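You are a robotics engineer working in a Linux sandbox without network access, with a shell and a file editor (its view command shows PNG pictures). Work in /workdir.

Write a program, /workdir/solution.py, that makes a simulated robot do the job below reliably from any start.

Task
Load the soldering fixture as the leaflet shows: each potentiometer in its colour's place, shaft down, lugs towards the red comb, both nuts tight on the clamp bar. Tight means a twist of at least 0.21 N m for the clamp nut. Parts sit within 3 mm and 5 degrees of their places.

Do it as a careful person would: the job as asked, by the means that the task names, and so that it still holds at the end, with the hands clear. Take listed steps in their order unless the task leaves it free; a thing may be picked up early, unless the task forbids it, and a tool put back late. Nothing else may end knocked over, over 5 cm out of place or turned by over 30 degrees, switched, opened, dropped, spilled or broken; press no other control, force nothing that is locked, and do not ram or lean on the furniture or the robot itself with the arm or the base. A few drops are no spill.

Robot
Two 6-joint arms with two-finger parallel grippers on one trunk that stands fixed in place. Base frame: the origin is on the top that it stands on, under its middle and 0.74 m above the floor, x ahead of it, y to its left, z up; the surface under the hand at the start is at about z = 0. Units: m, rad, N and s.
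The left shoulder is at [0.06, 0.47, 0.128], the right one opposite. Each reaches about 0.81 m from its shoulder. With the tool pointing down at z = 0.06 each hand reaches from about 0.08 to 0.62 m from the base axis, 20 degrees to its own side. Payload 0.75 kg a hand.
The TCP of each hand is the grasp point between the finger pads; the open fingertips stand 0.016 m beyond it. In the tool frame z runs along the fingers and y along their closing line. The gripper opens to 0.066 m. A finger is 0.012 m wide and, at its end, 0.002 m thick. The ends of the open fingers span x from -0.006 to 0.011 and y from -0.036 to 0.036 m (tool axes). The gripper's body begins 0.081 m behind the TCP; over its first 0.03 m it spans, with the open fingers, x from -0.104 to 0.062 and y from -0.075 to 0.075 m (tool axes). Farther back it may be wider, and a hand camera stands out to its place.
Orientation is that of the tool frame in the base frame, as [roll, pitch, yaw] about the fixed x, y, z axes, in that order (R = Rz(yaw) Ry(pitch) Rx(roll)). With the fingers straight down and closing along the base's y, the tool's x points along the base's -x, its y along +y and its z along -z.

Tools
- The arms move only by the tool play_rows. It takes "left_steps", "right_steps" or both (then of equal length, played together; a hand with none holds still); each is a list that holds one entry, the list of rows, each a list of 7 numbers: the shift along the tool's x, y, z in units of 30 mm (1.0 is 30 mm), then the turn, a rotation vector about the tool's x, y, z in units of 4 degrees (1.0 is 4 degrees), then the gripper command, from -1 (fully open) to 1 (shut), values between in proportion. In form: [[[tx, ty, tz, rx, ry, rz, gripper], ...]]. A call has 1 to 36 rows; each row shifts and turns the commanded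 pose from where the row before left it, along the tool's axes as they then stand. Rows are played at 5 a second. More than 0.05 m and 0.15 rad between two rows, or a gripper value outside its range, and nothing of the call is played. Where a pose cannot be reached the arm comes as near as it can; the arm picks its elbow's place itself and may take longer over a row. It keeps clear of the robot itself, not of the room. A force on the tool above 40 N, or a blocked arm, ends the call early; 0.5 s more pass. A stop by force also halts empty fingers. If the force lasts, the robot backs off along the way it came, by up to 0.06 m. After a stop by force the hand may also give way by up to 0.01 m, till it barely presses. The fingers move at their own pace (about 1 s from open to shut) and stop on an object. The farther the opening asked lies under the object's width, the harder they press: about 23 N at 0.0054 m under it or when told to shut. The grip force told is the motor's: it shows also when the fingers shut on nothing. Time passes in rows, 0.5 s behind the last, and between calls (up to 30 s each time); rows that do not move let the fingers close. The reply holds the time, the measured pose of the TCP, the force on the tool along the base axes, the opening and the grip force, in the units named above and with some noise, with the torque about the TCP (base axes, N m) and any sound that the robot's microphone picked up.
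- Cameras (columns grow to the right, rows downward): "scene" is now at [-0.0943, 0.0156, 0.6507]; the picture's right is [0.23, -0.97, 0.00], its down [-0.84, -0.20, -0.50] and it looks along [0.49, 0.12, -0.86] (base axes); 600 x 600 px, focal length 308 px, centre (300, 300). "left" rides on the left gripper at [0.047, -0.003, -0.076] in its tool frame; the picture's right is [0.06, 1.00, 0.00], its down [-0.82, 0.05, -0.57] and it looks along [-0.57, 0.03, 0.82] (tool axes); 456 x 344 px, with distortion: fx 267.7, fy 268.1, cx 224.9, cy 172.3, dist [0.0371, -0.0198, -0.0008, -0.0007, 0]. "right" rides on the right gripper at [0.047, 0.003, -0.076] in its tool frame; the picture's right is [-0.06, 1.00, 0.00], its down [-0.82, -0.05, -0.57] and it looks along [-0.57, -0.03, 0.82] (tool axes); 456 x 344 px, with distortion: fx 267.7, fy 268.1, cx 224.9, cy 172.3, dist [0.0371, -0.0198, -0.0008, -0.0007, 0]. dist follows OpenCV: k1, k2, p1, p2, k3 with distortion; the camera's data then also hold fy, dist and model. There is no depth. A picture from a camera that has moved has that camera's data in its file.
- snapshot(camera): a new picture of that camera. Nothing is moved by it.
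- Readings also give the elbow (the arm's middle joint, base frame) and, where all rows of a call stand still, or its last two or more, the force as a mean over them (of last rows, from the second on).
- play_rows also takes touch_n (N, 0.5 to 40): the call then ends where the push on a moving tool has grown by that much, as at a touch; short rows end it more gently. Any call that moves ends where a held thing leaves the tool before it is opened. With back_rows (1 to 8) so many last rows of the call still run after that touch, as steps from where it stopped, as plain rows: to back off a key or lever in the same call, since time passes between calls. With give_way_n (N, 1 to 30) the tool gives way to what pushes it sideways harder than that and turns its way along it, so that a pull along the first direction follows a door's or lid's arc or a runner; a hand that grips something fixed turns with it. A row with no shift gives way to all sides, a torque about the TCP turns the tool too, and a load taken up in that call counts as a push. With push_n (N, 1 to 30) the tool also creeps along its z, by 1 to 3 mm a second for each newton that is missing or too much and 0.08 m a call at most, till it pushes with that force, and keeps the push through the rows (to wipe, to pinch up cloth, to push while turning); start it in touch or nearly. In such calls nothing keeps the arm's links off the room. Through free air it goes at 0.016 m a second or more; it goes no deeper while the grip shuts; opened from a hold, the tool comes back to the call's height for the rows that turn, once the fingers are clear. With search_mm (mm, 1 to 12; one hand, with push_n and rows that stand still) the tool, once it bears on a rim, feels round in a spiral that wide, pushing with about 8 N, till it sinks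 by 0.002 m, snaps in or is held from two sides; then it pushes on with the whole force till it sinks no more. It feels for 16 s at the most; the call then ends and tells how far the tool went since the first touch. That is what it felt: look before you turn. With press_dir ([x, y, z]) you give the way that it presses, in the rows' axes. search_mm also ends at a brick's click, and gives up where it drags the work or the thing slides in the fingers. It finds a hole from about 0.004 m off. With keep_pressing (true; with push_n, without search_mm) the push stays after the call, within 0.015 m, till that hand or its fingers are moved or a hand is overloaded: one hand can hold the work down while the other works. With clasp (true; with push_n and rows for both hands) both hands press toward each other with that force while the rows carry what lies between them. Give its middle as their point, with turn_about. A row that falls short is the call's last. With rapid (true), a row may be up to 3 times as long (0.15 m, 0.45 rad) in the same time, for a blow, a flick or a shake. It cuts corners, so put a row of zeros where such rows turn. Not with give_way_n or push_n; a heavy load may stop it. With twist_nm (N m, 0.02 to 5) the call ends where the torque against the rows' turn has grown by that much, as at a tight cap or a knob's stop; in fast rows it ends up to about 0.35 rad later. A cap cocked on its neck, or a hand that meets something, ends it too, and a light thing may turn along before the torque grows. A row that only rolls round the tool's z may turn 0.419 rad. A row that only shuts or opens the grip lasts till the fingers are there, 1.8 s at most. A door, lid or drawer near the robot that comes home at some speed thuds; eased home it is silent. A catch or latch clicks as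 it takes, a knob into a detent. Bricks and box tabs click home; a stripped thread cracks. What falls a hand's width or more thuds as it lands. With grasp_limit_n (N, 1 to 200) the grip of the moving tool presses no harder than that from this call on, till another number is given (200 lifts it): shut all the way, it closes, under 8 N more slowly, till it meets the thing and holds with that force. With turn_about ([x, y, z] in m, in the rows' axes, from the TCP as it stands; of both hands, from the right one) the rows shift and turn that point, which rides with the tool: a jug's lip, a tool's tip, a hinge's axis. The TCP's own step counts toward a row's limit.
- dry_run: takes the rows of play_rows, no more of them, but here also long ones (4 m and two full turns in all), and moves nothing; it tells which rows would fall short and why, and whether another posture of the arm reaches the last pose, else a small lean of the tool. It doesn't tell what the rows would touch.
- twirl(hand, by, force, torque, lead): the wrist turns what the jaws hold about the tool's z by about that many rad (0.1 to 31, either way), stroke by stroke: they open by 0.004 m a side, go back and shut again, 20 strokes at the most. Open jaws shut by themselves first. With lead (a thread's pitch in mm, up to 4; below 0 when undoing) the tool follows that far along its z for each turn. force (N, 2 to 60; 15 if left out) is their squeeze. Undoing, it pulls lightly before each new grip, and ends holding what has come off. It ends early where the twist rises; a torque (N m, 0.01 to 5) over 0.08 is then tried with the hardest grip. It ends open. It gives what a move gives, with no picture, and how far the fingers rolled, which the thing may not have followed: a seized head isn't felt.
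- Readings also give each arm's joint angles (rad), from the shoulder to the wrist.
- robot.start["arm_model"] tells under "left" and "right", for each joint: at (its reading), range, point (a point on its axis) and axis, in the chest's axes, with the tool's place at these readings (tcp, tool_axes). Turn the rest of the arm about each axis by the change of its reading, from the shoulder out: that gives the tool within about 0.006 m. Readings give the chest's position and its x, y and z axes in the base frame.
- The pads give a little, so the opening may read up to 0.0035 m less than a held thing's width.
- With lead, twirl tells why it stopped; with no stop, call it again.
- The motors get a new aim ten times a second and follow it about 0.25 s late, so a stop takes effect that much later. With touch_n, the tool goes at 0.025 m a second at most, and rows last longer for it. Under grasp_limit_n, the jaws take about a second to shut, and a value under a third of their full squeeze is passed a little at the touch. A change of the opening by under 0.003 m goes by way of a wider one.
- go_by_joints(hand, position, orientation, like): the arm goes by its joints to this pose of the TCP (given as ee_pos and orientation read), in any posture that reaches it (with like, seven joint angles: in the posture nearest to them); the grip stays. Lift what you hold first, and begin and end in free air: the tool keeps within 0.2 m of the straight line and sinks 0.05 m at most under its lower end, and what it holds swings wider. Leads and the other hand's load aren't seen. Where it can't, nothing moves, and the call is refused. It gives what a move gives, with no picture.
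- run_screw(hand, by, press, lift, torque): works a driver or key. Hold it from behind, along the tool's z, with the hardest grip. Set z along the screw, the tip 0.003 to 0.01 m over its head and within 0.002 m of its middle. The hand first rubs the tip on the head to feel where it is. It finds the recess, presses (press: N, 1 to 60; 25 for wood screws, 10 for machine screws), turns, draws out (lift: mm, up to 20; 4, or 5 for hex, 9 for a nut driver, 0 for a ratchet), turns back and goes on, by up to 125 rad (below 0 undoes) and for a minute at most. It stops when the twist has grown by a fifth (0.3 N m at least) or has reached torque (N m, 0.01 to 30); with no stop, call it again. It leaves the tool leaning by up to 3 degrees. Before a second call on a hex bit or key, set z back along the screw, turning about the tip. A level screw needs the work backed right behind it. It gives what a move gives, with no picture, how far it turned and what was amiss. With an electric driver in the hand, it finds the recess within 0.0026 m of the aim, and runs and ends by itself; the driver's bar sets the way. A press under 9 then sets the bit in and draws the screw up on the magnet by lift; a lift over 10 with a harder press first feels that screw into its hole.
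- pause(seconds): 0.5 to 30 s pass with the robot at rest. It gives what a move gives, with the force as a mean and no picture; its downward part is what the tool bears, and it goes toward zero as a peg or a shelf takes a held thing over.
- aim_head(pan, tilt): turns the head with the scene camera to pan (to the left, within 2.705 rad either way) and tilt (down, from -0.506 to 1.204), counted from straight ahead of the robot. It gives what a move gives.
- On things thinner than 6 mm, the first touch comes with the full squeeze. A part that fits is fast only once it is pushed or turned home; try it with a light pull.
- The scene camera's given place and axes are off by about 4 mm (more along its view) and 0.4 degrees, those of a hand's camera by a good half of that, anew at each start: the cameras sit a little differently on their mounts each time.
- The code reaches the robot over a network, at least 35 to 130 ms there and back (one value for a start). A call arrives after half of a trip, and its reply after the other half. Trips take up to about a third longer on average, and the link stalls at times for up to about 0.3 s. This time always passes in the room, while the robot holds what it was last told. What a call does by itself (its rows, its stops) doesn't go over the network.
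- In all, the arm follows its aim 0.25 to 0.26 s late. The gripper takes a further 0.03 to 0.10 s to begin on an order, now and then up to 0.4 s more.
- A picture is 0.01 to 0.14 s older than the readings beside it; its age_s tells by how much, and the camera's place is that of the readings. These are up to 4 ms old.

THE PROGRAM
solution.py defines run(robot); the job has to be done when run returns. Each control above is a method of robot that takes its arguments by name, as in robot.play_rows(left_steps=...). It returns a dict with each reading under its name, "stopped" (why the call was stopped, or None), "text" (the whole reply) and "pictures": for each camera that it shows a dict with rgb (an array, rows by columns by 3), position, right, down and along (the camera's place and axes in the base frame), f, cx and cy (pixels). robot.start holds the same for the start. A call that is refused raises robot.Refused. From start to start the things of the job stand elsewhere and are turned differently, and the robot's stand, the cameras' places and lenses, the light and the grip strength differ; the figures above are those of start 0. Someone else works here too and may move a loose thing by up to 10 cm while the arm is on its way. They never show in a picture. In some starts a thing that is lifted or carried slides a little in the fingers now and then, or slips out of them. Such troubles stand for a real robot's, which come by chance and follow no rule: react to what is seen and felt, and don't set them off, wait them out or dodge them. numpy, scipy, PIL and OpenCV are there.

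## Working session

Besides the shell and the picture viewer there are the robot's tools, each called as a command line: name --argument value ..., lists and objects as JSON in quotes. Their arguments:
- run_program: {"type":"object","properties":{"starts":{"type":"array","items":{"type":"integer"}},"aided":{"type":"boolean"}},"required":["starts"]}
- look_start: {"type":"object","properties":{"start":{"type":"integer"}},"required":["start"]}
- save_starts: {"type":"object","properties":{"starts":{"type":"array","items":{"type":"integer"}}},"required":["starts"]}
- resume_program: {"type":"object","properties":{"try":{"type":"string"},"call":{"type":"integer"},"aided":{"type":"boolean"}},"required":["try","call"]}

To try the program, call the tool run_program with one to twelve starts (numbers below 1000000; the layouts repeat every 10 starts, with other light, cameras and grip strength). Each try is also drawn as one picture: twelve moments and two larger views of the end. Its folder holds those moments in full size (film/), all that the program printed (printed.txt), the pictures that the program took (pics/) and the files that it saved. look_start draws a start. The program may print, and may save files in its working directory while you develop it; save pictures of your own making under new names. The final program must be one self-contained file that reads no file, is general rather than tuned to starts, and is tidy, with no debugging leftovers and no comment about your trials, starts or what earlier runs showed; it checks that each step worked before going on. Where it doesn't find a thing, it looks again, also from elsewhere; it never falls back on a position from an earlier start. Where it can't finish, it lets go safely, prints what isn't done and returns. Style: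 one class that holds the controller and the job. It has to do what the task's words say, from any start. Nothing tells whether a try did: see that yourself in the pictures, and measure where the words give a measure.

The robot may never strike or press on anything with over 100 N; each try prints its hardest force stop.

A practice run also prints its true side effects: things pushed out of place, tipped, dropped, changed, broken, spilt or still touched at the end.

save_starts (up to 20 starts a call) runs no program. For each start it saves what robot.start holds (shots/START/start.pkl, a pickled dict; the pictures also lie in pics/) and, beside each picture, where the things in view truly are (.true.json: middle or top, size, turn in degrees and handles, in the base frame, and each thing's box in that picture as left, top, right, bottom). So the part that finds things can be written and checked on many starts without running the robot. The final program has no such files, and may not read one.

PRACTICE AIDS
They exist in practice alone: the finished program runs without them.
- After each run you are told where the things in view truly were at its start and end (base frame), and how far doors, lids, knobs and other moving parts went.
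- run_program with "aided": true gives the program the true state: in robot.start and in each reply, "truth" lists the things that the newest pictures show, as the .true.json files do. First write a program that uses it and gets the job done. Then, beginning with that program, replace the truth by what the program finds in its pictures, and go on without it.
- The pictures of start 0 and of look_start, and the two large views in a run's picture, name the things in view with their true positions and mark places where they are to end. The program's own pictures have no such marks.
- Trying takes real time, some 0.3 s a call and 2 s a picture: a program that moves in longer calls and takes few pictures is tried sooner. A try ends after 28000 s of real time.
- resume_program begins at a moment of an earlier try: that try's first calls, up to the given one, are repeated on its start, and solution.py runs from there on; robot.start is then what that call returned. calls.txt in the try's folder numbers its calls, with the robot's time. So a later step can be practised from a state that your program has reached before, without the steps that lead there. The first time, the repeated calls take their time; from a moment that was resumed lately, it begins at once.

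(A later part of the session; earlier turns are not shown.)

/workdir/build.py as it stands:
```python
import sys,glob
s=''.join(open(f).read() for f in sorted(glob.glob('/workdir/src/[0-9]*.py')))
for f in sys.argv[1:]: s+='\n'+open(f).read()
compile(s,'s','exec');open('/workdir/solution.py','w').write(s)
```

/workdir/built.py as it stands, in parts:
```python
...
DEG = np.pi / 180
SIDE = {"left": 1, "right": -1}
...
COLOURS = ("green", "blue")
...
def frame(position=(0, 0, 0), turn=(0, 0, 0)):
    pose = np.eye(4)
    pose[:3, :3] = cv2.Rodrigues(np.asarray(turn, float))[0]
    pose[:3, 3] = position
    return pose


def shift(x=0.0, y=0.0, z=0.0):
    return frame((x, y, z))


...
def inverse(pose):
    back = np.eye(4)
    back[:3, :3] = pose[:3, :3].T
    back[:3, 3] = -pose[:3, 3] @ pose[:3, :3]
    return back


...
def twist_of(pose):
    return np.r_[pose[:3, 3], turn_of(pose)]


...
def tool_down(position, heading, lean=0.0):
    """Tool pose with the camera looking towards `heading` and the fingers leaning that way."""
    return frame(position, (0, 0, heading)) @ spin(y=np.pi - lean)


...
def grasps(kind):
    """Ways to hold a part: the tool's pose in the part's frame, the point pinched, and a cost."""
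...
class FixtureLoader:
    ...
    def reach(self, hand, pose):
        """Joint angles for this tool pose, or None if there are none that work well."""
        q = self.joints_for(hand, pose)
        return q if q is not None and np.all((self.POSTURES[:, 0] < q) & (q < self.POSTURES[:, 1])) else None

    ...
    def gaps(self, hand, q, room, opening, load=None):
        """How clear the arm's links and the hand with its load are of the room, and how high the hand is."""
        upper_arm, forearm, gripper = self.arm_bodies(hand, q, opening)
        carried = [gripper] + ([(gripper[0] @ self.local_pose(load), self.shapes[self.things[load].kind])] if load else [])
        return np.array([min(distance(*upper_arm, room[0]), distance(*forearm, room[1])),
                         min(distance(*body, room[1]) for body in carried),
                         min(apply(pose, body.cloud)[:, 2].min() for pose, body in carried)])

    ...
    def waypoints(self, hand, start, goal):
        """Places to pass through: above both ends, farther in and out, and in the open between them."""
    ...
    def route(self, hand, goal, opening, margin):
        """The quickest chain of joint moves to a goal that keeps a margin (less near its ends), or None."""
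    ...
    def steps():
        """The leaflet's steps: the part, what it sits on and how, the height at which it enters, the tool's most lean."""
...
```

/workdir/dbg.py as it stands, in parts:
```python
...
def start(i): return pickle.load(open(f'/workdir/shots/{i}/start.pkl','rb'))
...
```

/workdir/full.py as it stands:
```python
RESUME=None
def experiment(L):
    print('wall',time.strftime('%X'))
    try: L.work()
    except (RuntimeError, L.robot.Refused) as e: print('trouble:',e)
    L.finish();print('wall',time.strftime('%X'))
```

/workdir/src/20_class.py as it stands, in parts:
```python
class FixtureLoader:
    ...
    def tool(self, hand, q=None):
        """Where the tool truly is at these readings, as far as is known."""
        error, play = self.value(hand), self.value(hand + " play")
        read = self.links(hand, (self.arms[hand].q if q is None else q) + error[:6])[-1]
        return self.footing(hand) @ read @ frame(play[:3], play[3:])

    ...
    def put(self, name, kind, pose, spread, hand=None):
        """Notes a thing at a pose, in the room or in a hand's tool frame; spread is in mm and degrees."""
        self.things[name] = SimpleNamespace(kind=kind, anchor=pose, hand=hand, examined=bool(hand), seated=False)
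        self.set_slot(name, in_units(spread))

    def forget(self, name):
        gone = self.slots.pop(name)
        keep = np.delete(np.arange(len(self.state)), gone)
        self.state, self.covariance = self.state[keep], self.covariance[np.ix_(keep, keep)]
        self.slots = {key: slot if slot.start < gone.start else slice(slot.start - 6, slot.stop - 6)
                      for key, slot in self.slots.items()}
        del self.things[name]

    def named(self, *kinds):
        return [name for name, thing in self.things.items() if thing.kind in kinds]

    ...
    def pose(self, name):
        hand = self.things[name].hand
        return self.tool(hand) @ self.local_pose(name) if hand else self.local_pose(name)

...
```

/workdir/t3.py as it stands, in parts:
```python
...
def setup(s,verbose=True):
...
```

```bash
cd /workdir && cat > d3.py <<'E'
from t3 import *
def mm(T):
    t = twist_of(T); return ' '.join(f'{v:.0f}' for v in np.r_[t[:3]*1e3, t[3:]/DEG])
L,v,E=setup(start(2))
for h in SIDE: L.arms[h].q=L.reach(h,tool_down((0.33,0.42*SIDE[h],.28),0))
for st in L.steps()[:2]: L.put(st.kind,st.kind,L.pose(st.base)@st.seats[0],[1]*6)
for n in L.named(*COLOURS): L.forget(n)
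print({n:mm(L.pose(n)) for n in L.things})
g=grasps('clamp')[0];h='right';A=L.arms[h]
for g in (grasps('clamp')[0],grasps('clamp')[9]):
  src=frame((.348,-.18,0),(0,0,-5*DEG))
  A.q=L.reach(h,shift(z=.028)@src@g.pose);L.put('clamp','clamp',inverse(g.pose),[1]*6,h)
  goal=frame((.146,.014,0),(0,0,110*DEG));q2=L.reach(h,shift(z=.03)@goal@g.pose)
  print(A.q,q2)
  room=L.room(h)
  print([L.gaps(h,q,room,.014,'clamp')*1e3 for q in(A.q,q2)])
  for q in L.waypoints(h,A.q,q2): print(L.tool(h,q)[:3,3]*1e3,q[5].round(1),L.gaps(h,q,room,.014,'clamp')*1e3)
  print(L.route(h,q2,.014,.004));break
E
python d3.py
```

```text
{'plate': '298 132 0 -0 0 -90', 'leaflet': '485 137 -5 -24 23 -87', 'rack': '284 406 0 -0 0 -89', 'comb': '233 131 12 -0 0 -90', 'clamp': '348 -180 0 0 -0 -5', 'nest': '298 132 12 -0 0 -90', 'nut 9': '393 22 0 -0 0 -0', 'nut 10': '326 -65 0 0 0 0'}
[ 0.78  0.31  1.77 -0.    1.06  0.87] [ 1.4   0.56  1.34  0.    1.23 -0.52]
[array([30.  , 15.19, 28.  ]), array([30., 30., 30.])]
[ 350.59 -180.23   73.  ] 0.9 [30.   15.49 53.  ]
[ 350.59 -180.23  118.  ] 0.9 [30. 30. 98.]
[ 350.59 -180.23  198.  ] 0.9 [ 30.  30. 178.]
[ 385.99 -144.91   73.  ] 0.9 [30. 30. 53.]
[ 385.99 -144.91  118.  ] 0.9 [30. 30. 98.]
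[ 385.99 -144.91  198.  ] 0.9 [ 30.  30. 178.]
[435.55 -95.48  73.  ] 0.9 [30.   19.06 53.  ]
[435.55 -95.48 118.  ] 0.9 [30.   23.55 98.  ]
[435.55 -95.48 198.  ] 0.9 [ 30.    28.69 178.  ]
[ 308.11 -222.6    73.  ] 0.9 [30. 30. 53.]
[ 308.11 -222.6   118.  ] 0.9 [30. 30. 98.]
[ 308.11 -222.6   198.  ] 0.9 [ 30.  30. 178.]
[ 251.47 -279.1    73.  ] 0.9 [30. 30. 53.]
[ 251.47 -279.1   118.  ] 0.9 [30. 30. 98.]
[ 251.47 -279.1   198.  ] 0.9 [ 30.  30. 178.]
[145.11  16.44  75.  ] -0.5 [30. 30. 55.]
[145.11  16.44 120.  ] -0.5 [ 30.  30. 100.]
[145.11  16.44 200.  ] -0.5 [ 30.  30. 180.]
[153.72  65.7   75.  ] -0.5 [30. 30. 55.]
[153.72  65.7  120.  ] -0.5 [ 30.  30. 100.]
[134.78 -42.66  75.  ] -0.5 [30. 30. 55.]
[134.78 -42.66 120.  ] -0.5 [ 30.  30. 100.]
[134.78 -42.66 200.  ] -0.5 [ 30.  30. 180.]
[ 121.01 -121.47   75.  ] -0.5 [30.   26.99 55.  ]
[ 121.01 -121.47  120.  ] -0.5 [ 30.    26.99 100.  ]
[ 121.01 -121.47  200.  ] -0.5 [ 30.  30. 180.]
[ 272.49 -258.13  150.  ] 0.9 [ 30.  30. 130.]
[ 272.49 -258.13  270.  ] 0.9 [ 30.  30. 250.]
[ 357.45 -173.38  150.  ] 0.9 [ 30.  30. 130.]
[ 357.45 -173.38  270.  ] 0.9 [ 30.  30. 250.]
[ 198.59 -203.88  150.  ] 0.9 [ 30.  30. 130.]
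[ 198.59 -203.88  150.  ] -0.5 [ 30.  30. 130.]
[ 198.59 -203.88  270.  ] 0.9 [ 30.  30. 250.]
[ 198.59 -203.88  270.  ] -0.5 [ 30.  30. 250.]
[253.98 -97.43 150.  ] 0.9 [ 30.  30. 130.]
[253.98 -97.43 150.  ] -0.5 [ 30.  30. 130.]
[253.98 -97.43 270.  ] 0.9 [ 30.  30. 250.]
[253.98 -97.43 270.  ] -0.5 [ 30.  30. 250.]
[ 111.75 -174.48  150.  ] -0.5 [ 30.    23.22 130.  ]
[ 111.75 -174.48  270.  ] -0.5 [ 30.  30. 250.]
[132.4  -56.27 150.  ] -0.5 [ 30.  30. 130.]
[132.4  -56.27 270.  ] -0.5 [ 30.  30. 250.]
[array([ 0.78,  0.31,  1.77, -0.  ,  1.06,  0.87]), array([1.09, 0.23, 1.54, 0.  , 1.38, 0.87]), array([ 1.4 ,  0.56,  1.34,  0.  ,  1.23, -0.52])]
```

```bash
cd /workdir && python build.py dev.py full.py; free -g; df -h . | tail -1
```

```text
               total        used        free      shared  buff/cache   available
Mem:               3           0           3           0           0           3
Swap:              0           0           0
/dev/vda        252G  2.2G   80G   3% /
```

run_program --starts '[10,1,2,3,4,5,6,7,8,9]'

```text
start 10: the program ran to its end; ended at 817 s after 427 calls; force stops 0; side effects: none; picture: runs/022_start10/film.png
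truly, at the start (base frame, m): nest bar middle [0.205, -0.105, 0.013], turned -4.0 degrees; clamp bar middle [0.225, -0.197, 0.007], turned 13.0 degrees; lead comb middle [0.294, -0.278, 0.014], turned -177.0 degrees; green potentiometer middle [0.141, 0.342, 0.016], turned 21.0 degrees; green potentiometer middle [0.395, 0.313, 0.016], turned 61.0 degrees; blue potentiometer middle [0.352, 0.523, 0.016], turned 94.0 degrees; green potentiometer middle [0.389, 0.175, 0.016], turned 38.0 degrees; blue potentiometer middle [0.44, 0.332, 0.016], turned -13.0 degrees; blue potentiometer middle [0.343, 0.28, 0.016], turned 44.0 degrees; green potentiometer middle [0.247, 0.542, 0.016], turned 86.0 degrees; blue potentiometer middle [0.157, 0.233, 0.016], turned -151.0 degrees; clamp nut middle [0.138, 0.082, 0.008], turned 68.0 degrees; clamp nut middle [0.377, 0.122, 0.008], turned 94.0 degrees; thumb nut middle [0.403, -0.468, 0.008], turned 90.0 degrees; thumb nut middle [0.338, -0.468, 0.008], turned 90.0 degrees; spacer middle [0.273, -0.468, 0.017], turned 90.0 degrees
truly, at the end (base frame, m): nest bar middle [0.299, 0.13, 0.025], turned -90.0 degrees; clamp bar middle [0.225, -0.197, 0.007], turned 13.0 degrees; lead comb middle [0.233, 0.13, 0.026], turned 90.0 degrees; green potentiometer middle [0.293, 0.145, 0.03], turned -90.0 degrees; green potentiometer middle [0.293, 0.052, 0.03], turned -90.0 degrees; blue potentiometer middle [0.293, 0.022, 0.03], turned -89.0 degrees; green potentiometer middle [0.293, 0.238, 0.03], turned -90.0 degrees; blue potentiometer middle [0.293, 0.083, 0.03], turned -90.0 degrees; blue potentiometer middle [0.293, 0.114, 0.03], turned -90.0 degrees; green potentiometer middle [0.293, 0.207, 0.03], turned -90.0 degrees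; blue potentiometer middle [0.413, 0.216, 0.008], turned 135.0 degrees; clamp nut middle [0.138, 0.082, 0.008], turned 68.0 degrees; clamp nut middle [0.377, 0.122, 0.008], turned 94.0 degrees; dimmer board middle [0.308, -0.365, 0.029], turned 0.0 degrees; potentiometer rack middle [0.288, 0.405, 0.012], turned -90.0 degrees; spacer middle [0.273, -0.468, 0.017], turned 90.0 degrees
11  1.79  0.03  1.5  -1.  ] 0.0
[416 792s]   glide l 9  dq [ 7.96  0.55  0.66 -8.    3.64  7.05] miss mm [ 0.94  0.9  -0.37] F [-0.2, 3.0, -0.8]
[417 792s]   fit 158 ['left'] {'plate': 0.81, 'nest': 0.77, 'clamp': 0.96, 'green 1': 0.64, 'green 4': 0.8, 'blue 5': 0.79, 'blue 6': 0.81, 'blue 7': 0.81, 'nut 9': 0.84, 'nut 10': 0.96} dl 0.31 0.20 -0.20 -0.04 -0.02 0.05
[417 792s]   route left 0.018 2 [371.36  88.17 200.98] [-0.87  0.54  0.88  0.03  1.76 -0.88] 0.0
[418 796s]   glide l 10  dq [ -4.76  10.3  -14.9    5.11  10.53  -1.38] miss mm [-0.46 -1.6  -0.77] F [-4.2, 5.7, -2.0]
[419 796s]   fit 159 ['left'] {'plate': 1.0, 'nut 9': 0.92, 'blue 13': 0.69} dl -0.17 -0.23 -0.17 0.00 -0.01 -0.06
[419 796s]   route left 0.018 2 [330. 420. 280.] [-0.18 -0.22  1.64  0.03  1.76 -0.18] 0.0
[420 801s]   glide l 11  dq [ -5.37  -1.13   1.43  -2.06 -12.15  -3.77] miss mm [ 1.66 -2.29 -0.08] F [3.5, -0.5, 1.9]
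[420 801s]   route right 0.018 2 [  98.96 -105.4   204.15] [ 1.46  0.04  1.6  -0.01  1.49  0.38] 0.0
[421 805s]   glide r 13  dq [ 1.39  1.94 -0.36  2.66  2.16  4.93] miss mm [-1.06 -0.08 -0.61] F [-0.7, -4.6, -1.3]
[422 805s]   fit 160 ['right'] {'plate': 0.79, 'rack': 0.8, 'nest': 0.81, 'clamp': 0.84, 'green 1': 1.0, 'green 2': 0.52, 'green 3': 0.46, 'green 4': 0.64, 'blue 5': 0.96, 'blue 6': 0.97, 'blue 7': 0.74, 'blue 8': 0.0, 'nut 9': 1.0, 'nut 10': 1.0, 'blue 13': 0.65} dr 0.14 0.23 -0.43 -0.01 -0.06 -0.07
[422 805s]   route right 0.018 2 [ 324.05 -114.33  204.15] [ 0.93  0.31  1.23 -0.01  1.59  0.38] 0.0
[423 809s]   glide r 8  dq [-1.66  2.7  -5.03 -1.31  5.67 -6.52] miss mm [ 0.83 -0.58  0.29] F [-3.0, -4.7, -2.8]
[424 809s]   fit 161 ['right'] {'plate': 1.0, 'nest': 0.82, 'clamp': 0.71, 'green 1': 0.96, 'blue 5': 0.96, 'blue 6': 0.98} dr -0.34 0.18 -0.38 -0.02 0.07 0.16
[424 809s]   route right 0.018 2 [ 163.95 -244.22  204.14] [ 1.14 -0.34  2.   -0.01  1.47  0.58] 0.0
[425 813s]   glide r 8  dq [ 6.7   7.89 -8.14 -1.57 -0.06  4.61] miss mm [-0.24  2.82  0.43] F [0.9, 2.6, 1.7]
[426 813s]   fit 162 ['right'] {'plate': 0.97, 'clamp': 0.72, 'nut 9': 1.0} dr 0.10 0.01 0.47 0.02 0.04 0.01
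trouble: no loose comb part is in sight
[426 813s]   route right 0.018 2 [ 330. -420.  280.] [ 0.2  -0.25  1.66 -0.01  1.72  0.17] 0.0
[427 817s]   glide r 9  dq [ 0.37 -4.32  0.82  2.95  3.91 -1.79] miss mm [-1.67  0.36  0.96] F [-3.9, 0.1, -2.9]
Not done: the comb, the clamp bar, the left nut, the right nut, tightening the right nut, tightening the left nut
wall 20:34:01

start 1: the program ran to its end; ended at 688 s after 429 calls; force stops 0; side effects: none; picture: runs/022_start1/film.png
truly, at the start (base frame, m): nest bar middle [0.224, -0.045, 0.013], turned 4.0 degrees; clamp bar middle [0.252, -0.11, 0.007], turned 0.0 degrees; lead comb middle [0.315, -0.159, 0.014], turned -4.0 degrees; green potentiometer middle [0.193, 0.241, 0.016], turned -79.0 degrees; green potentiometer middle [0.412, 0.235, 0.016], turned -93.0 degrees; blue potentiometer middle [0.292, 0.531, 0.016], turned 51.0 degrees; green potentiometer middle [0.197, 0.316, 0.016], turned 99.0 degrees; blue potentiometer middle [0.348, 0.576, 0.016], turned -82.0 degrees; blue potentiometer middle [0.154, 0.377, 0.016], turned 43.0 degrees; green potentiometer middle [0.199, 0.165, 0.016], turned -40.0 degrees; blue potentiometer middle [0.377, 0.332, 0.016], turned -28.0 degrees; clamp nut middle [0.375, 0.018, 0.008], turned -26.0 degrees; clamp nut middle [0.364, 0.128, 0.008], turned 135.0 degrees; thumb nut middle [0.403, -0.418, 0.008], turned 90.0 degrees; thumb nut middle [0.338, -0.418, 0.008], turned 90.0 degrees; spacer middle [0.273, -0.418, 0.017], turned 90.0 degrees
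truly, at the end (base frame, m): nest bar middle [0.299, 0.18, 0.025], turned -90.0 degrees; clamp bar middle [0.252, -0.11, 0.007], turned 0.0 degrees; lead comb middle [0.233, 0.18, 0.026], turned -90.0 degrees; green potentiometer middle [0.293, 0.257, 0.03], turned -90.0 degrees; green potentiometer middle [0.292, 0.196, 0.03], turned -90.0 degrees; blue potentiometer middle [0.292, 0.531, 0.016], turned 51.0 degrees; green potentiometer middle [0.389, 0.216, 0.016], turned -129.0 degrees; blue potentiometer middle [0.348, 0.576, 0.016], turned -82.0 degrees; blue potentiometer middle [0.154, 0.377, 0.016], turned 43.0 degrees; green potentiometer middle [0.293, 0.288, 0.03], turned -89.0 degrees; blue potentiometer middle [0.377, 0.332, 0.016], turned -28.0 degrees; clamp nut middle [0.375, 0.018, 0.008], turned -26.0 degrees; clamp nut middle [0.364, 0.128, 0.008], turned 135.0 degrees; spacer middle [0.273, -0.418, 0.017], turned 90.0 degrees; potentiometer rack middle [0.288, 0.455, 0.012], turned -90.0 degrees; thumb nut middle [0.338, -0.418, 0.008], turned 90.0 degrees
 'rack': [289.0, 461.0, 0.0], 'clamp': [254.0, -106.0, -0.0], 'blue 5': [353.0, 580.0, 0.0], 'blue 6': [381.0, 341.0, 0.0], 'blue 7': [288.0, 538.0, 0.0], 'blue 8': [149.0, 384.0, 0.0], 'nut 9': [377.0, 23.0, 0.0], 'nut 10': [365.0, 133.0, -0.0], 'green 14': [389.0, 225.0, 26.0]}
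[427 682s] CHECKPOINT advance 5 427
[427 682s] plan green 14 () False 0.4
[427 682s] plan green 14 ['nut 10'] False 0.4
[427 682s] plan green 14 ['nut 10', 'nut 9'] False 0.3
[427 682s] plan green 14 ['nut 10', 'nut 9', 'blue 6'] False 0.3
[427 682s] plan green 14 ['nut 10', 'nut 9', 'blue 6', 'clamp'] False 0.4
[427 682s] plan green 14 ['nut 10', 'nut 9', 'blue 6', 'clamp', 'blue 8'] False 0.3
[427 682s] plan green 14 ['nut 10', 'nut 9', 'blue 6', 'clamp', 'blue 8', 'blue 7'] False 0.3
[427 682s] plan green 14 ['nut 10', 'nut 9', 'blue 6', 'clamp', 'blue 8', 'blue 7', 'blue 5'] False 0.4
trouble: no hand can bring the green potentiometer for place 7 to its place
[427 682s] CHECKPOINT recover 427
[429 688s]   fit 123 ['scene'] {'plate': 0.98, 'rack': 0.98, 'nest': 0.48, 'clamp': 0.97, 'nut 9': 1.0, 'nut 10': 1.0, 'comb': 0.85}
[429 688s]   fit 124 ['scene'] {'clamp': 0.95}
[429 688s] SURVEY {'plate': [300.0, 185.0, 0.0], 'leaflet': [481.0, 192.0, -3.0], 'rack': [289.0, 461.0, 0.0], 'clamp': [253.0, -106.0, -0.0], 'blue 5': [353.0, 580.0, 0.0], 'blue 6': [381.0, 341.0, 0.0], 'blue 7': [288.0, 538.0, 0.0], 'blue 8': [149.0, 384.0, 0.0], 'nut 9': [377.0, 23.0, 0.0], 'nut 10': [365.0, 133.0, -0.0], 'green 14': [389.0, 225.0, 26.0]}
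[429 688s] CHECKPOINT advance 5 429
[429 688s] plan green 14 () False 0.5
[429 688s] plan green 14 ['nut 10'] False 0.4
[429 688s] plan green 14 ['nut 10', 'nut 9'] False 0.3
[429 688s] plan green 14 ['nut 10', 'nut 9', 'blue 6'] False 0.4
[429 688s] plan green 14 ['nut 10', 'nut 9', 'blue 6', 'clamp'] False 0.4
[429 688s] plan green 14 ['nut 10', 'nut 9', 'blue 6', 'clamp', 'blue 8'] False 0.4
[429 688s] plan green 14 ['nut 10', 'nut 9', 'blue 6', 'clamp', 'blue 8', 'blue 7'] False 0.4
[429 688s] plan green 14 ['nut 10', 'nut 9', 'blue 6', 'clamp', 'blue 8', 'blue 7', 'blue 5'] False 0.4
trouble: no hand can bring the green potentiometer for place 7 to its place
Not done: the green potentiometer for place 7, the blue potentiometer for place 3, the blue potentiometer for place 5, the blue potentiometer for place 6, the blue potentiometer for place 8, the clamp bar, the left nut, the right nut, tightening the right nut, tightening the left nut
wall 20:32:13

start 2: the program ran to its end; ended at 386 s after 212 calls; force stops 0; side effects: none; picture: runs/022_start2/film.png
truly, at the start (base frame, m): nest bar middle [0.404, -0.125, 0.013], turned 0.0 degrees; clamp bar middle [0.349, -0.182, 0.007], turned -5.0 degrees; lead comb middle [0.34, -0.265, 0.014], turned 169.0 degrees; green potentiometer middle [0.335, 0.329, 0.016], turned -86.0 degrees; green potentiometer middle [0.198, 0.544, 0.016], turned -38.0 degrees; blue potentiometer middle [0.44, 0.184, 0.016], turned 149.0 degrees; green potentiometer middle [0.451, 0.461, 0.016], turned 59.0 degrees; blue potentiometer middle [0.162, 0.268, 0.016], turned 48.0 degrees; blue potentiometer middle [0.092, 0.336, 0.016], turned 16.0 degrees; green potentiometer middle [0.19, 0.143, 0.016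], turned -56.0 degrees; blue potentiometer middle [0.43, 0.312, 0.016], turned 55.0 degrees; clamp nut middle [0.327, -0.067, 0.008], turned -106.0 degrees; clamp nut middle [0.395, 0.019, 0.008], turned -21.0 degrees; thumb nut middle [0.403, -0.468, 0.008], turned 90.0 degrees; thumb nut middle [0.338, -0.468, 0.008], turned 90.0 degrees; spacer middle [0.273, -0.468, 0.017], turned 90.0 degrees
truly, at the end (base frame, m): nest bar middle [0.298, 0.13, 0.025], turned -90.0 degrees; clamp bar middle [0.349, -0.182, 0.007], turned -5.0 degrees; lead comb middle [0.233, 0.13, 0.026], turned 90.0 degrees; green potentiometer middle [0.291, 0.208, 0.03], turned -89.0 degrees; green potentiometer middle [0.198, 0.544, 0.016], turned -38.0 degrees; blue potentiometer middle [0.44, 0.184, 0.016], turned 149.0 degrees; green potentiometer middle [0.292, 0.145, 0.03], turned -90.0 degrees; blue potentiometer middle [0.162, 0.268, 0.016], turned 48.0 degrees; blue potentiometer middle [0.092, 0.336, 0.016], turned 16.0 degrees; green potentiometer middle [0.292, 0.239, 0.03], turned -90.0 degrees; blue potentiometer middle [0.43, 0.312, 0.016], turned 55.0 degrees; clamp nut middle [0.327, -0.067, 0.008], turned -106.0 degrees; clamp nut middle [0.395, 0.019, 0.008], turned -21.0 degrees; dimmer board middle [0.308, -0.365, 0.029], turned 0.0 degrees; potentiometer rack middle [0.288, 0.405, 0.012], turned -90.0 degrees; spacer middle [0.273, -0.468, 0.017], turned 90.0 degrees
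': [485.0, 137.0, -5.0], 'rack': [286.0, 407.0, 0.0], 'clamp': [350.0, -180.0, 0.0], 'green 3': [196.0, 554.0, -1.0], 'blue 5': [424.0, 315.0, 0.0], 'blue 6': [437.0, 179.0, 0.0], 'blue 7': [156.0, 270.0, 0.0], 'blue 8': [87.0, 341.0, 0.0], 'nut 9': [396.0, 21.0, -0.0], 'nut 10': [328.0, -65.0, 0.0]}
[210 380s] CHECKPOINT advance 5 210
[210 380s] plan green 3 () False 0.5
[210 380s] plan green 3 ['nut 9'] False 0.4
[210 380s] plan green 3 ['nut 9', 'nut 10'] False 0.4
[210 380s] plan green 3 ['nut 9', 'nut 10', 'blue 6'] False 0.5
[210 380s] plan green 3 ['nut 9', 'nut 10', 'blue 6', 'blue 8'] False 0.5
[210 380s] plan green 3 ['nut 9', 'nut 10', 'blue 6', 'blue 8', 'clamp'] False 0.5
[210 380s] plan green 3 ['nut 9', 'nut 10', 'blue 6', 'blue 8', 'clamp', 'blue 7'] False 0.5
[210 380s] plan green 3 ['nut 9', 'nut 10', 'blue 6', 'blue 8', 'clamp', 'blue 7', 'blue 5'] False 0.4
trouble: no hand can bring the green potentiometer for place 7 to its place
[210 380s] CHECKPOINT recover 210
[212 386s]   fit 72 ['scene'] {'plate': 0.95, 'rack': 0.99, 'nest': 0.47, 'comb': 0.62, 'clamp': 0.96, 'nut 9': 1.0, 'nut 10': 1.0}
[212 386s]   fit 73 ['scene'] {'clamp': 0.97}
[212 386s] SURVEY {'plate': [298.0, 132.0, 0.0], 'leaflet': [485.0, 137.0, -5.0], 'rack': [286.0, 407.0, 0.0], 'clamp': [350.0, -180.0, 0.0], 'green 3': [196.0, 554.0, -1.0], 'blue 5': [424.0, 315.0, 0.0], 'blue 6': [437.0, 179.0, 0.0], 'blue 7': [156.0, 270.0, 0.0], 'blue 8': [87.0, 341.0, 0.0], 'nut 9': [396.0, 21.0, -0.0], 'nut 10': [328.0, -65.0, 0.0]}
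[212 386s] CHECKPOINT advance 5 212
[212 386s] plan green 3 () False 0.5
[212 386s] plan green 3 ['nut 9'] False 0.5
[212 386s] plan green 3 ['nut 9', 'nut 10'] False 0.5
[212 386s] plan green 3 ['nut 9', 'nut 10', 'blue 6'] False 0.5
[212 386s] plan green 3 ['nut 9', 'nut 10', 'blue 6', 'blue 8'] False 0.5
[212 386s] plan green 3 ['nut 9', 'nut 10', 'blue 6', 'blue 8', 'clamp'] False 0.4
[212 386s] plan green 3 ['nut 9', 'nut 10', 'blue 6', 'blue 8', 'clamp', 'blue 7'] False 0.4
[212 386s] plan green 3 ['nut 9', 'nut 10', 'blue 6', 'blue 8', 'clamp', 'blue 7', 'blue 5'] False 0.4
trouble: no hand can bring the green potentiometer for place 7 to its place
Not done: the green potentiometer for place 7, the blue potentiometer for place 3, the blue potentiometer for place 5, the blue potentiometer for place 6, the blue potentiometer for place 8, the clamp bar, the left nut, the right nut, tightening the right nut, tightening the left nut
wall 20:23:16

start 3: the program ran to its end; ended at 202 s after 104 calls; force stops 6, the hardest at 50 N; side effects: row nest is still touched; picture: runs/022_start3/film.png
truly, at the start (base frame, m): nest bar middle [0.194, -0.091, 0.013], turned -179.0 degrees; clamp bar middle [0.132, -0.176, 0.007], turned -3.0 degrees; lead comb middle [0.291, -0.245, 0.014], turned 3.0 degrees; green potentiometer middle [0.552, 0.407, 0.016], turned 24.0 degrees; green potentiometer middle [0.308, 0.35, 0.02], turned 99.0 degrees; blue potentiometer middle [0.129, 0.078, 0.016], turned -98.0 degrees; green potentiometer middle [0.357, 0.516, 0.016], turned 78.0 degrees; blue potentiometer middle [0.381, 0.218, 0.016], turned -108.0 degrees; blue potentiometer middle [0.28, 0.299, 0.02], turned -148.0 degrees; green potentiometer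 middle [0.342, 0.291, 0.016], turned -17.0 degrees; blue potentiometer middle [0.133, 0.307, 0.016], turned 105.0 degrees; clamp nut middle [0.419, 0.29, 0.008], turned 19.0 degrees; clamp nut middle [0.399, -0.055, 0.008], turned 60.0 degrees; thumb nut middle [0.403, -0.468, 0.008], turned 90.0 degrees; thumb nut middle [0.338, -0.468, 0.008], turned 90.0 degrees; spacer middle [0.273, -0.468, 0.017], turned 90.0 degrees
truly, at the end (base frame, m): nest bar middle [0.222, 0.154, 0.08], turned -123.0 degrees; clamp bar middle [0.132, -0.176, 0.007], turned -3.0 degrees; lead comb middle [0.291, -0.245, 0.014], turned 3.0 degrees; green potentiometer middle [0.552, 0.407, 0.016], turned 24.0 degrees; green potentiometer middle [0.308, 0.35, 0.02], turned 99.0 degrees; blue potentiometer middle [0.129, 0.078, 0.016], turned -98.0 degrees; green potentiometer middle [0.357, 0.516, 0.016], turned 78.0 degrees; blue potentiometer middle [0.128, 0.183, 0.016], turned 55.0 degrees; green potentiometer middle [0.342, 0.291, 0.016], turned -17.0 degrees; blue potentiometer middle [0.133, 0.307, 0.016], turned 105.0 degrees; clamp nut middle [0.419, 0.29, 0.008], turned 19.0 degrees; clamp nut middle [0.399, -0.055, 0.008], turned 60.0 degrees; dimmer board middle [0.308, -0.365, 0.029], turned 0.0 degrees; potentiometer rack middle [0.288, 0.405, 0.012], turned -90.0 degrees; spacer middle [0.273, -0.468, 0.017], turned 90.0 degrees; thumb nut middle [0.338, -0.468, 0.008], turned 90.0 degrees
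); the commanded pose is now the measured one
[94 182s] CHECKPOINT recover 94
   !! play_rows ['t: 186.2', 'stops so far: 5, the hardest at 50 N', 'stopped in row 6 (left hand): the force on the tool passed its limit at 45 N (the readings are from after the stop); the commanded pose is now the measured one']
trouble: the left arm stopped: stopped in row 6 (left hand): the force on the tool passed its limit at 45 N (the readings are from after the stop); the commanded pose is now the measured one
[96 186s] CHECKPOINT recover 96
   !! play_rows ['t: 190.3', 'stops so far: 6, the hardest at 50 N', 'stopped in row 6 (left hand): the force on the tool passed its limit at 43 N (the readings are from after the stop); the commanded pose is now the measured one']
trouble: the left arm stopped: stopped in row 6 (left hand): the force on the tool passed its limit at 43 N (the readings are from after the stop); the commanded pose is now the measured one
[100 193s]   route left 0.018 3 [ 51.91 194.96  62.49] [-1.58 -0.1   2.28  0.02  0.99 -2.13] 0.6
   !! play_rows ['t: 195.5', 'stops so far: 7, the hardest at 50 N', 'stopped in row 6 (left hand): the arm was blocked; the commanded pose is now the measured one']
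trouble: the left arm stopped: stopped in row 6 (left hand): the arm was blocked; the commanded pose is now the measured one
[101 196s]   route right 0.018 2 [ 330. -420.  280.] [ 0.21 -0.3   1.71 -0.05  1.69  0.11] 0.1
[102 199s]   glide r 13  dq [ 3.7  -8.29  4.05  8.76  5.52  2.93] miss mm [-3.48  2.02  0.96] F [0.9, 0.4, -2.0]
[103 200s]   route left 0.018 2 [330. 420. 280.] [-0.21 -0.24  1.66  0.04  1.75 -0.26] 0.1
   !! play_rows ['t: 202.2', 'stops so far: 8, the hardest at 50 N', 'stopped in row 7 (left hand): the force on the tool passed its limit at 40 N (the readings are from after the stop); the commanded pose is now the measured one']
trouble: the left arm stopped: stopped in row 7 (left hand): the force on the tool passed its limit at 40 N (the readings are from after the stop); the commanded pose is now the measured one
Not done: the nest bar, the comb, the green potentiometer for place 1, the green potentiometer for place 2, the green potentiometer for place 4, the green potentiometer for place 7, the blue potentiometer for place 3, the blue potentiometer for place 5, the blue potentiometer for place 6, the blue potentiometer for place 8, the clamp bar, the left nut, the right nut, tightening the right nut, tightening the left nut
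wall 20:17:23

start 4: the program ran to its end; ended at 345 s after 198 calls; force stops 0; side effects: none; picture: runs/022_start4/film.png
truly, at the start (base frame, m): nest bar middle [0.339, -0.12, 0.013], turned 2.0 degrees; clamp bar middle [0.272, -0.066, 0.007], turned 2.0 degrees; lead comb middle [0.306, -0.244, 0.014], turned 12.0 degrees; green potentiometer middle [0.344, 0.346, 0.016], turned -176.0 degrees; green potentiometer middle [0.191, 0.301, 0.016], turned 46.0 degrees; blue potentiometer middle [0.255, 0.105, 0.016], turned 8.0 degrees; green potentiometer middle [0.439, 0.493, 0.016], turned 122.0 degrees; blue potentiometer middle [0.323, 0.327, 0.016], turned -72.0 degrees; blue potentiometer middle [0.445, 0.282, 0.016], turned -66.0 degrees; green potentiometer middle [0.432, 0.229, 0.016], turned -100.0 degrees; blue potentiometer middle [0.472, 0.125, 0.016], turned -5.0 degrees; clamp nut middle [0.423, 0.097, 0.008], turned 33.0 degrees; clamp nut middle [0.17, 0.2, 0.008], turned -111.0 degrees; thumb nut middle [0.388, -0.468, 0.008], turned 90.0 degrees; spacer middle [0.323, -0.468, 0.017], turned 90.0 degrees; thumb nut middle [0.453, -0.468, 0.008], turned 90.0 degrees
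truly, at the end (base frame, m): nest bar middle [0.349, 0.129, 0.025], turned -90.0 degrees; clamp bar middle [0.272, -0.066, 0.007], turned 2.0 degrees; lead comb middle [0.283, 0.13, 0.026], turned 90.0 degrees; green potentiometer middle [0.464, 0.386, 0.016], turned -135.0 degrees; green potentiometer middle [0.191, 0.301, 0.016], turned 46.0 degrees; blue potentiometer middle [0.255, 0.105, 0.016], turned 8.0 degrees; green potentiometer middle [0.439, 0.493, 0.016], turned 122.0 degrees; blue potentiometer middle [0.323, 0.327, 0.016], turned -72.0 degrees; blue potentiometer middle [0.445, 0.282, 0.016], turned -66.0 degrees; green potentiometer middle [0.342, 0.238, 0.03], turned -90.0 degrees; blue potentiometer middle [0.472, 0.125, 0.016], turned -5.0 degrees; clamp nut middle [0.423, 0.097, 0.008], turned 33.0 degrees; clamp nut middle [0.17, 0.2, 0.008], turned -111.0 degrees; potentiometer rack middle [0.285, 0.447, 0.012], turned -70.0 degrees; spacer middle [0.323, -0.468, 0.017], turned 90.0 degrees; dimmer board middle [0.358, -0.365, 0.029], turned 0.0 degrees
: [347.0, 140.0, -0.0], 'leaflet': [538.0, 144.0, -7.0], 'rack': [283.0, 457.0, 0.0], 'clamp': [271.0, -57.0, -0.0], 'green 1': [432.0, 499.0, 0.0], 'green 3': [341.0, 364.0, 30.0], 'green 4': [184.0, 312.0, 0.0], 'blue 5': [449.0, 295.0, -0.0], 'blue 6': [470.0, 139.0, 0.0], 'blue 7': [325.0, 340.0, -2.0], 'blue 8': [253.0, 120.0, -0.0], 'nut 9': [422.0, 107.0, -0.0], 'nut 10': [168.0, 209.0, -0.0], 'green 11': [455.0, 403.0, 32.0], 'green 12': [353.0, 223.0, 0.0]}
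[194 338s] CHECKPOINT advance 3 194
trouble: the left camera has no clear view
[194 338s] CHECKPOINT recover 194
[196 342s]   fit 71 ['scene'] {'plate': 0.85, 'rack': 0.99, 'nest': 0.51, 'comb': 0.59, 'clamp': 0.96, 'nut 9': 0.94, 'nut 10': 1.0}
[196 342s]   fit 72 ['scene'] {'clamp': 0.95}
[196 342s] SURVEY {'plate': [347.0, 140.0, -0.0], 'leaflet': [538.0, 144.0, -7.0], 'rack': [283.0, 457.0, 0.0], 'clamp': [271.0, -57.0, -0.0], 'green 1': [432.0, 499.0, 0.0], 'green 3': [341.0, 364.0, 30.0], 'green 4': [184.0, 312.0, 0.0], 'blue 5': [449.0, 295.0, -0.0], 'blue 6': [470.0, 139.0, 0.0], 'blue 7': [325.0, 340.0, -2.0], 'blue 8': [253.0, 120.0, -0.0], 'nut 9': [422.0, 107.0, -0.0], 'nut 10': [168.0, 209.0, -0.0], 'green 11': [455.0, 403.0, 32.0], 'green 12': [353.0, 223.0, 0.0]}
[196 342s] CHECKPOINT advance 3 196
trouble: the left camera has no clear view
[196 342s] CHECKPOINT recover 196
[198 345s]   fit 73 ['scene'] {'plate': 0.86, 'rack': 0.99, 'nest': 0.49, 'comb': 0.57, 'clamp': 0.95, 'nut 9': 1.0, 'nut 10': 1.0}
[198 345s]   fit 74 ['scene'] {'clamp': 0.95}
[198 345s] SURVEY {'plate': [347.0, 140.0, -0.0], 'leaflet': [538.0, 144.0, -7.0], 'rack': [283.0, 457.0, 0.0], 'clamp': [271.0, -57.0, -0.0], 'green 1': [432.0, 499.0, 0.0], 'green 3': [341.0, 364.0, 30.0], 'green 4': [184.0, 312.0, 0.0], 'blue 5': [449.0, 295.0, -0.0], 'blue 6': [470.0, 139.0, 0.0], 'blue 7': [325.0, 340.0, -2.0], 'blue 8': [253.0, 121.0, -0.0], 'nut 9': [422.0, 107.0, -0.0], 'nut 10': [168.0, 209.0, -0.0], 'green 11': [455.0, 403.0, 32.0], 'green 12': [353.0, 223.0, 0.0]}
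[198 345s] CHECKPOINT advance 3 198
trouble: the left camera has no clear view
Not done: the green potentiometer for place 2, the green potentiometer for place 4, the green potentiometer for place 7, the blue potentiometer for place 3, the blue potentiometer for place 5, the blue potentiometer for place 6, the blue potentiometer for place 8, the clamp bar, the left nut, the right nut, tightening the right nut, tightening the left nut
wall 20:21:19

start 5: the program ran to its end; ended at 906 s after 499 calls; force stops 0; side effects: none; picture: runs/022_start5/film.png
truly, at the start (base frame, m): nest bar middle [0.321, -0.101, 0.013], turned -3.0 degrees; clamp bar middle [0.33, -0.146, 0.007], turned -180.0 degrees; lead comb middle [0.36, -0.234, 0.014], turned 24.0 degrees; green potentiometer middle [0.179, 0.236, 0.016], turned -158.0 degrees; green potentiometer middle [0.341, 0.518, 0.016], turned -62.0 degrees; blue potentiometer middle [0.448, 0.172, 0.016], turned 20.0 degrees; green potentiometer middle [0.349, 0.308, 0.016], turned 143.0 degrees; blue potentiometer middle [0.173, 0.3, 0.016], turned -22.0 degrees; blue potentiometer middle [0.476, 0.366, 0.016], turned 170.0 degrees; green potentiometer middle [0.387, 0.034, 0.016], turned -58.0 degrees; blue potentiometer middle [0.399, 0.113, 0.016], turned -57.0 degrees; clamp nut middle [0.168, 0.129, 0.008], turned -9.0 degrees; clamp nut middle [0.471, 0.062, 0.008], turned -13.0 degrees; potentiometer rack middle [0.338, 0.405, 0.012], turned -90.0 degrees; fixture leaflet middle [0.626, 0.146, 0.133], turned -91.0 degrees; dimmer board middle [0.358, -0.365, 0.029], turned 0.0 degrees
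truly, at the end (base frame, m): nest bar middle [0.348, 0.129, 0.025], turned -90.0 degrees; clamp bar middle [0.33, -0.146, 0.007], turned -180.0 degrees; lead comb middle [0.283, 0.13, 0.026], turned -90.0 degrees; green potentiometer middle [0.342, 0.238, 0.03], turned -90.0 degrees; green potentiometer middle [0.343, 0.052, 0.03], turned -90.0 degrees; blue potentiometer middle [0.342, 0.114, 0.03], turned -90.0 degrees; green potentiometer middle [0.342, 0.207, 0.03], turned -89.0 degrees; blue potentiometer middle [0.343, 0.083, 0.03], turned -90.0 degrees; blue potentiometer middle [0.342, 0.021, 0.03], turned -90.0 degrees; green potentiometer middle [0.349, 0.139, 0.03], turned 0.0 degrees; blue potentiometer middle [0.342, 0.176, 0.03], turned -90.0 degrees; clamp nut middle [0.168, 0.129, 0.008], turned -9.0 degrees; clamp nut middle [0.471, 0.062, 0.008], turned -13.0 degrees; dimmer board middle [0.358, -0.365, 0.029], turned 0.0 degrees; spacer middle [0.323, -0.468, 0.017], turned 90.0 degrees; potentiometer rack middle [0.338, 0.405, 0.012], turned -90.0 degrees
7] 0.0
[488 882s]   glide l 7  dq [ 3.18 -1.09 -2.58 -3.27  0.84  2.77] miss mm [ 0.43 -0.26  1.13] F [-1.2, 3.2, -1.5]
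[489 882s]   fit 190 ['left'] {'plate': 0.82, 'nest': 0.72, 'clamp': 0.96, 'green 1': 0.68, 'green 3': 0.8, 'blue 5': 0.52, 'blue 6': 0.74, 'blue 7': 0.74, 'blue 8': 0.71, 'nut 9': 0.83, 'nut 10': 0.96} dl 0.25 0.11 0.03 -0.03 -0.02 -0.00
[489 882s]   route left 0.018 2 [430.78 108.92 204.39] [-0.74  0.62  0.72 -0.09  1.79 -0.26] 0.0
[490 886s]   glide l 10  dq [ 0.06 -2.11 12.3   2.16 -3.76  1.46] miss mm [-0.45  1.07 -2.51] F [-2.6, 2.2, -0.2]
[491 886s]   fit 191 ['left'] {'plate': 0.99, 'nest': 0.9, 'clamp': 1.0, 'blue 5': 0.74, 'nut 9': 0.94} dl -0.13 -0.32 -0.32 0.08 0.02 -0.14
[491 886s]   route left 0.018 2 [330. 420. 280.] [-0.13 -0.26  1.68 -0.08  1.72 -0.17] 0.0
[492 891s]   glide l 11  dq [ -3.73  12.53 -13.31   0.71  -0.32  -2.96] miss mm [ 3.82 -1.49  0.46] F [4.5, -0.4, 2.0]
[492 891s]   route right 0.018 2 [153.7  -99.24 203.4 ] [1.32 0.08 1.55 0.04 1.48 0.28] 0.0
[493 894s]   glide r 12  dq [ 5.95 -6.99  1.75 -2.44 -0.52  8.81] miss mm [-1.93 -0.38  2.15] F [-1.6, -4.4, -0.9]
[494 894s]   fit 192 ['right'] {'plate': 0.84, 'rack': 0.83, 'nest': 0.74, 'clamp': 0.97, 'green 1': 0.89, 'green 2': 0.29, 'green 3': 0.33, 'green 4': 0.48, 'blue 5': 0.83, 'blue 6': 0.54, 'blue 7': 0.28, 'blue 8': 0.78, 'nut 9': 0.94, 'nut 10': 1.0} dr 0.27 0.21 -0.20 -0.01 0.03 -0.06
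[494 894s]   route right 0.018 2 [ 382.35 -108.    203.39] [0.84 0.45 1.01 0.04 1.65 0.32] 0.0
[495 898s]   glide r 8  dq [ 4.93 -8.49  9.27 -1.16 -1.93  5.88] miss mm [-2.82  0.04  1.32] F [-4.0, -5.7, -3.0]
[496 898s]   fit 193 ['right'] {'plate': 1.0, 'nest': 0.81, 'clamp': 0.74, 'green 1': 0.86, 'blue 5': 0.87, 'blue 6': 0.86, 'blue 8': 0.9, 'nut 9': 1.0} dr -0.27 0.09 0.28 -0.02 -0.05 0.09
[496 898s]   route right 0.018 2 [ 218.11 -224.01  203.4 ] [ 1.   -0.22  1.89  0.04  1.44  1.  ] 0.0
[497 902s]   glide r 9  dq [ -2.14  11.72 -13.06   5.11   2.38  -8.02] miss mm [1.47 3.11 0.46] F [3.1, 2.6, 1.6]
[498 902s]   fit 194 ['right'] {'plate': 1.0, 'clamp': 0.99} dr -0.02 0.21 0.24 0.07 0.00 0.01
trouble: no loose comb part is in sight
[498 902s]   route right 0.018 2 [ 330. -420.  280.] [ 0.17 -0.28  1.69  0.04  1.7   0.18] 0.0
[499 906s]   glide r 9  dq [ 0.78  2.66  3.95 -2.66 -1.95  6.71] miss mm [ 0.24 -0.28 -1.89] F [-0.2, 0.2, -1.9]
Not done: the comb, the clamp bar, the left nut, the right nut, tightening the right nut, tightening the left nut
wall 20:37:03

start 6: the program ran to its end; ended at 987 s after 620 calls; force stops 0; side effects: none; picture: runs/022_start6/film.png
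truly, at the start (base frame, m): nest bar middle [0.308, -0.072, 0.013], turned 7.0 degrees; clamp bar middle [0.323, -0.139, 0.007], turned 2.0 degrees; lead comb middle [0.287, -0.215, 0.014], turned -1.0 degrees; green potentiometer middle [0.451, 0.31, 0.016], turned 15.0 degrees; green potentiometer middle [0.097, 0.157, 0.016], turned 153.0 degrees; blue potentiometer middle [0.167, 0.332, 0.016], turned -28.0 degrees; green potentiometer middle [0.441, 0.019, 0.016], turned 0.0 degrees; blue potentiometer middle [0.504, 0.413, 0.016], turned -91.0 degrees; blue potentiometer middle [0.396, 0.321, 0.016], turned 41.0 degrees; green potentiometer middle [0.447, 0.199, 0.016], turned 35.0 degrees; blue potentiometer middle [0.242, 0.496, 0.016], turned 176.0 degrees; clamp nut middle [0.433, 0.094, 0.008], turned -96.0 degrees; clamp nut middle [0.198, 0.16, 0.008], turned 136.0 degrees; potentiometer rack middle [0.338, 0.405, 0.012], turned -90.0 degrees; fixture leaflet middle [0.598, 0.134, 0.133], turned -87.0 degrees; dimmer board middle [0.358, -0.365, 0.029], turned 0.0 degrees
truly, at the end (base frame, m): nest bar middle [0.348, 0.13, 0.025], turned -90.0 degrees; clamp bar middle [0.349, 0.13, 0.053], turned -90.0 degrees; lead comb middle [0.283, 0.13, 0.026], turned -90.0 degrees; green potentiometer middle [0.342, 0.239, 0.03], turned -91.0 degrees; green potentiometer middle [0.342, 0.053, 0.03], turned -90.0 degrees; blue potentiometer middle [0.342, 0.115, 0.03], turned -90.0 degrees; green potentiometer middle [0.343, 0.146, 0.03], turned -90.0 degrees; blue potentiometer middle [0.342, 0.084, 0.03], turned -90.0 degrees; blue potentiometer middle [0.342, 0.022, 0.03], turned -90.0 degrees; green potentiometer middle [0.342, 0.208, 0.03], turned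 -90.0 degrees; blue potentiometer middle [0.343, 0.177, 0.03], turned -90.0 degrees; clamp nut middle [0.348, 0.272, 0.068], turned -124.0 degrees; clamp nut middle [0.348, -0.012, 0.067], turned -108.0 degrees; potentiometer rack middle [0.338, 0.405, 0.012], turned -90.0 degrees; dimmer board middle [0.358, -0.365, 0.029], turned 0.0 degrees; spacer middle [0.323, -0.468, 0.017], turned 90.0 degrees
0.09 -0.76] F [-4.2, 6.7, -1.1]
[602 962s]   glide l 1  dq [-0.    0.41  0.84  4.2   4.75  0.03] miss mm [ 0.13  1.41 -0.48] F [-3.8, 6.1, -1.2]
[603 963s]   glide l 1  dq [ 0.11 -0.54  3.39  4.22  1.14  0.06] miss mm [ 0.31  1.23 -0.71] F [-4.6, 7.3, -1.3]
[604 964s]   glide l 1  dq [-0.25  3.15 -3.62  0.75 -4.75 -0.11] miss mm [ 0.79 -1.31 -0.69] F [1.0, -1.7, 1.6]
[604 964s]  settled -1.32 0.81 0.65 0.02 -0.13 -0.01
[606 967s]   glide l 1  dq [  0.24   0.09   4.97  -5.07  -7.67 -12.39] miss mm [-0.49 -0.9  -1.54] F [0.8, -0.3, 0.2]
[607 968s]   glide l 1  dq [ 0.15  0.24  1.06  1.35 -0.98 -0.07] miss mm [ 0.28  0.21 -0.45] F [-0.2, -1.6, 0.4]
[607 968s]  settled -0.19 -0.32 0.45 -0.48 -0.45 0.02
[608 969s]   grip left 0 0.0286 27.8
[611 972s] STROKE True 0.24/29.1 0.00/27.6 0.66/27.0
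[612 973s]   grip left 0.0404 0.04 0.0
[613 974s]   route left 0.018 2 [350.53 231.84 118.74] [-0.7   0.12  1.79  0.01  1.23 -0.72] 0.0
[614 978s]   glide l 11  dq [  2.18   9.1  -13.31  -5.29   5.75   5.6 ] miss mm [ 2.02 -1.89  0.31] F [3.0, -2.6, -0.4]
[615 978s]   fit 128 ['left'] {'plate': 0.94, 'rack': 1.0, 'nest': 0.87, 'clamp': 0.94, 'green 1': 0.58, 'blue 7': 0.5, 'nut 9': 0.9, 'green 11': 0.46} dl 0.24 -0.56 0.02 -0.12 0.07 -0.08
[615 978s]   route left 0.018 2 [350.47 136.86 118.74] [-0.86  0.33  1.49  0.01  1.32 -0.88] 0.0
[616 980s]   glide l 5  dq [ 0.7  -2.02 -3.87 -1.52  9.77  2.89] miss mm [-0.56  0.68  2.02] F [-3.1, 2.6, -0.6]
[617 980s]   fit 129 ['left'] {'plate': 0.99, 'nest': 0.81, 'clamp': 0.96, 'green 1': 0.46, 'green 3': 0.5, 'green 4': 0.5, 'blue 5': 0.4, 'blue 7': 0.6, 'blue 8': 0.46, 'green 11': 0.67} dl 0.30 -0.13 0.31 -0.07 0.04 -0.04
[617 980s]   route left 0.018 2 [350.41  41.86 118.74] [-0.98  0.61  1.03  0.01  1.5  -1.  ] 0.0
[618 982s]   glide l 6  dq [-0.46 -5.33  9.37 -1.1  -3.96  0.08] miss mm [-1.07  0.76 -0.03] F [-3.5, 5.3, -1.2]
[619 982s]   fit 130 ['left'] {'plate': 0.95, 'nest': 0.79, 'clamp': 0.92, 'green 4': 0.29, 'blue 5': 0.57, 'blue 6': 0.38, 'blue 8': 0.67, 'nut 10': 0.82} dl -0.04 -0.16 -0.09 -0.01 0.04 -0.02
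[619 982s] SITS clamp True 1.20 0.36 0.03 -0.37 0.02 0.01
[619 982s] SITS nut 9 True 0.14 -0.26 0.50 -0.20 0.09 0.01
[619 982s] SITS nut 10 True -0.22 -0.34 0.78 0.04 0.11 0.00
[619 982s]   route left 0.018 2 [330. 420. 280.] [-0.2  -0.27  1.68  0.01  1.73 -0.22] 0.0
[620 987s]   glide l 13  dq [ -1.66  11.18 -10.8   -0.42   2.51  -3.81] miss mm [ 2.69 -1.09  0.1 ] F [3.3, -1.5, 1.3]
Not done: the comb
wall 20:39:54

start 7: the program ran to its end; ended at 438 s after 250 calls; force stops 0; side effects: none; picture: runs/022_start7/film.png
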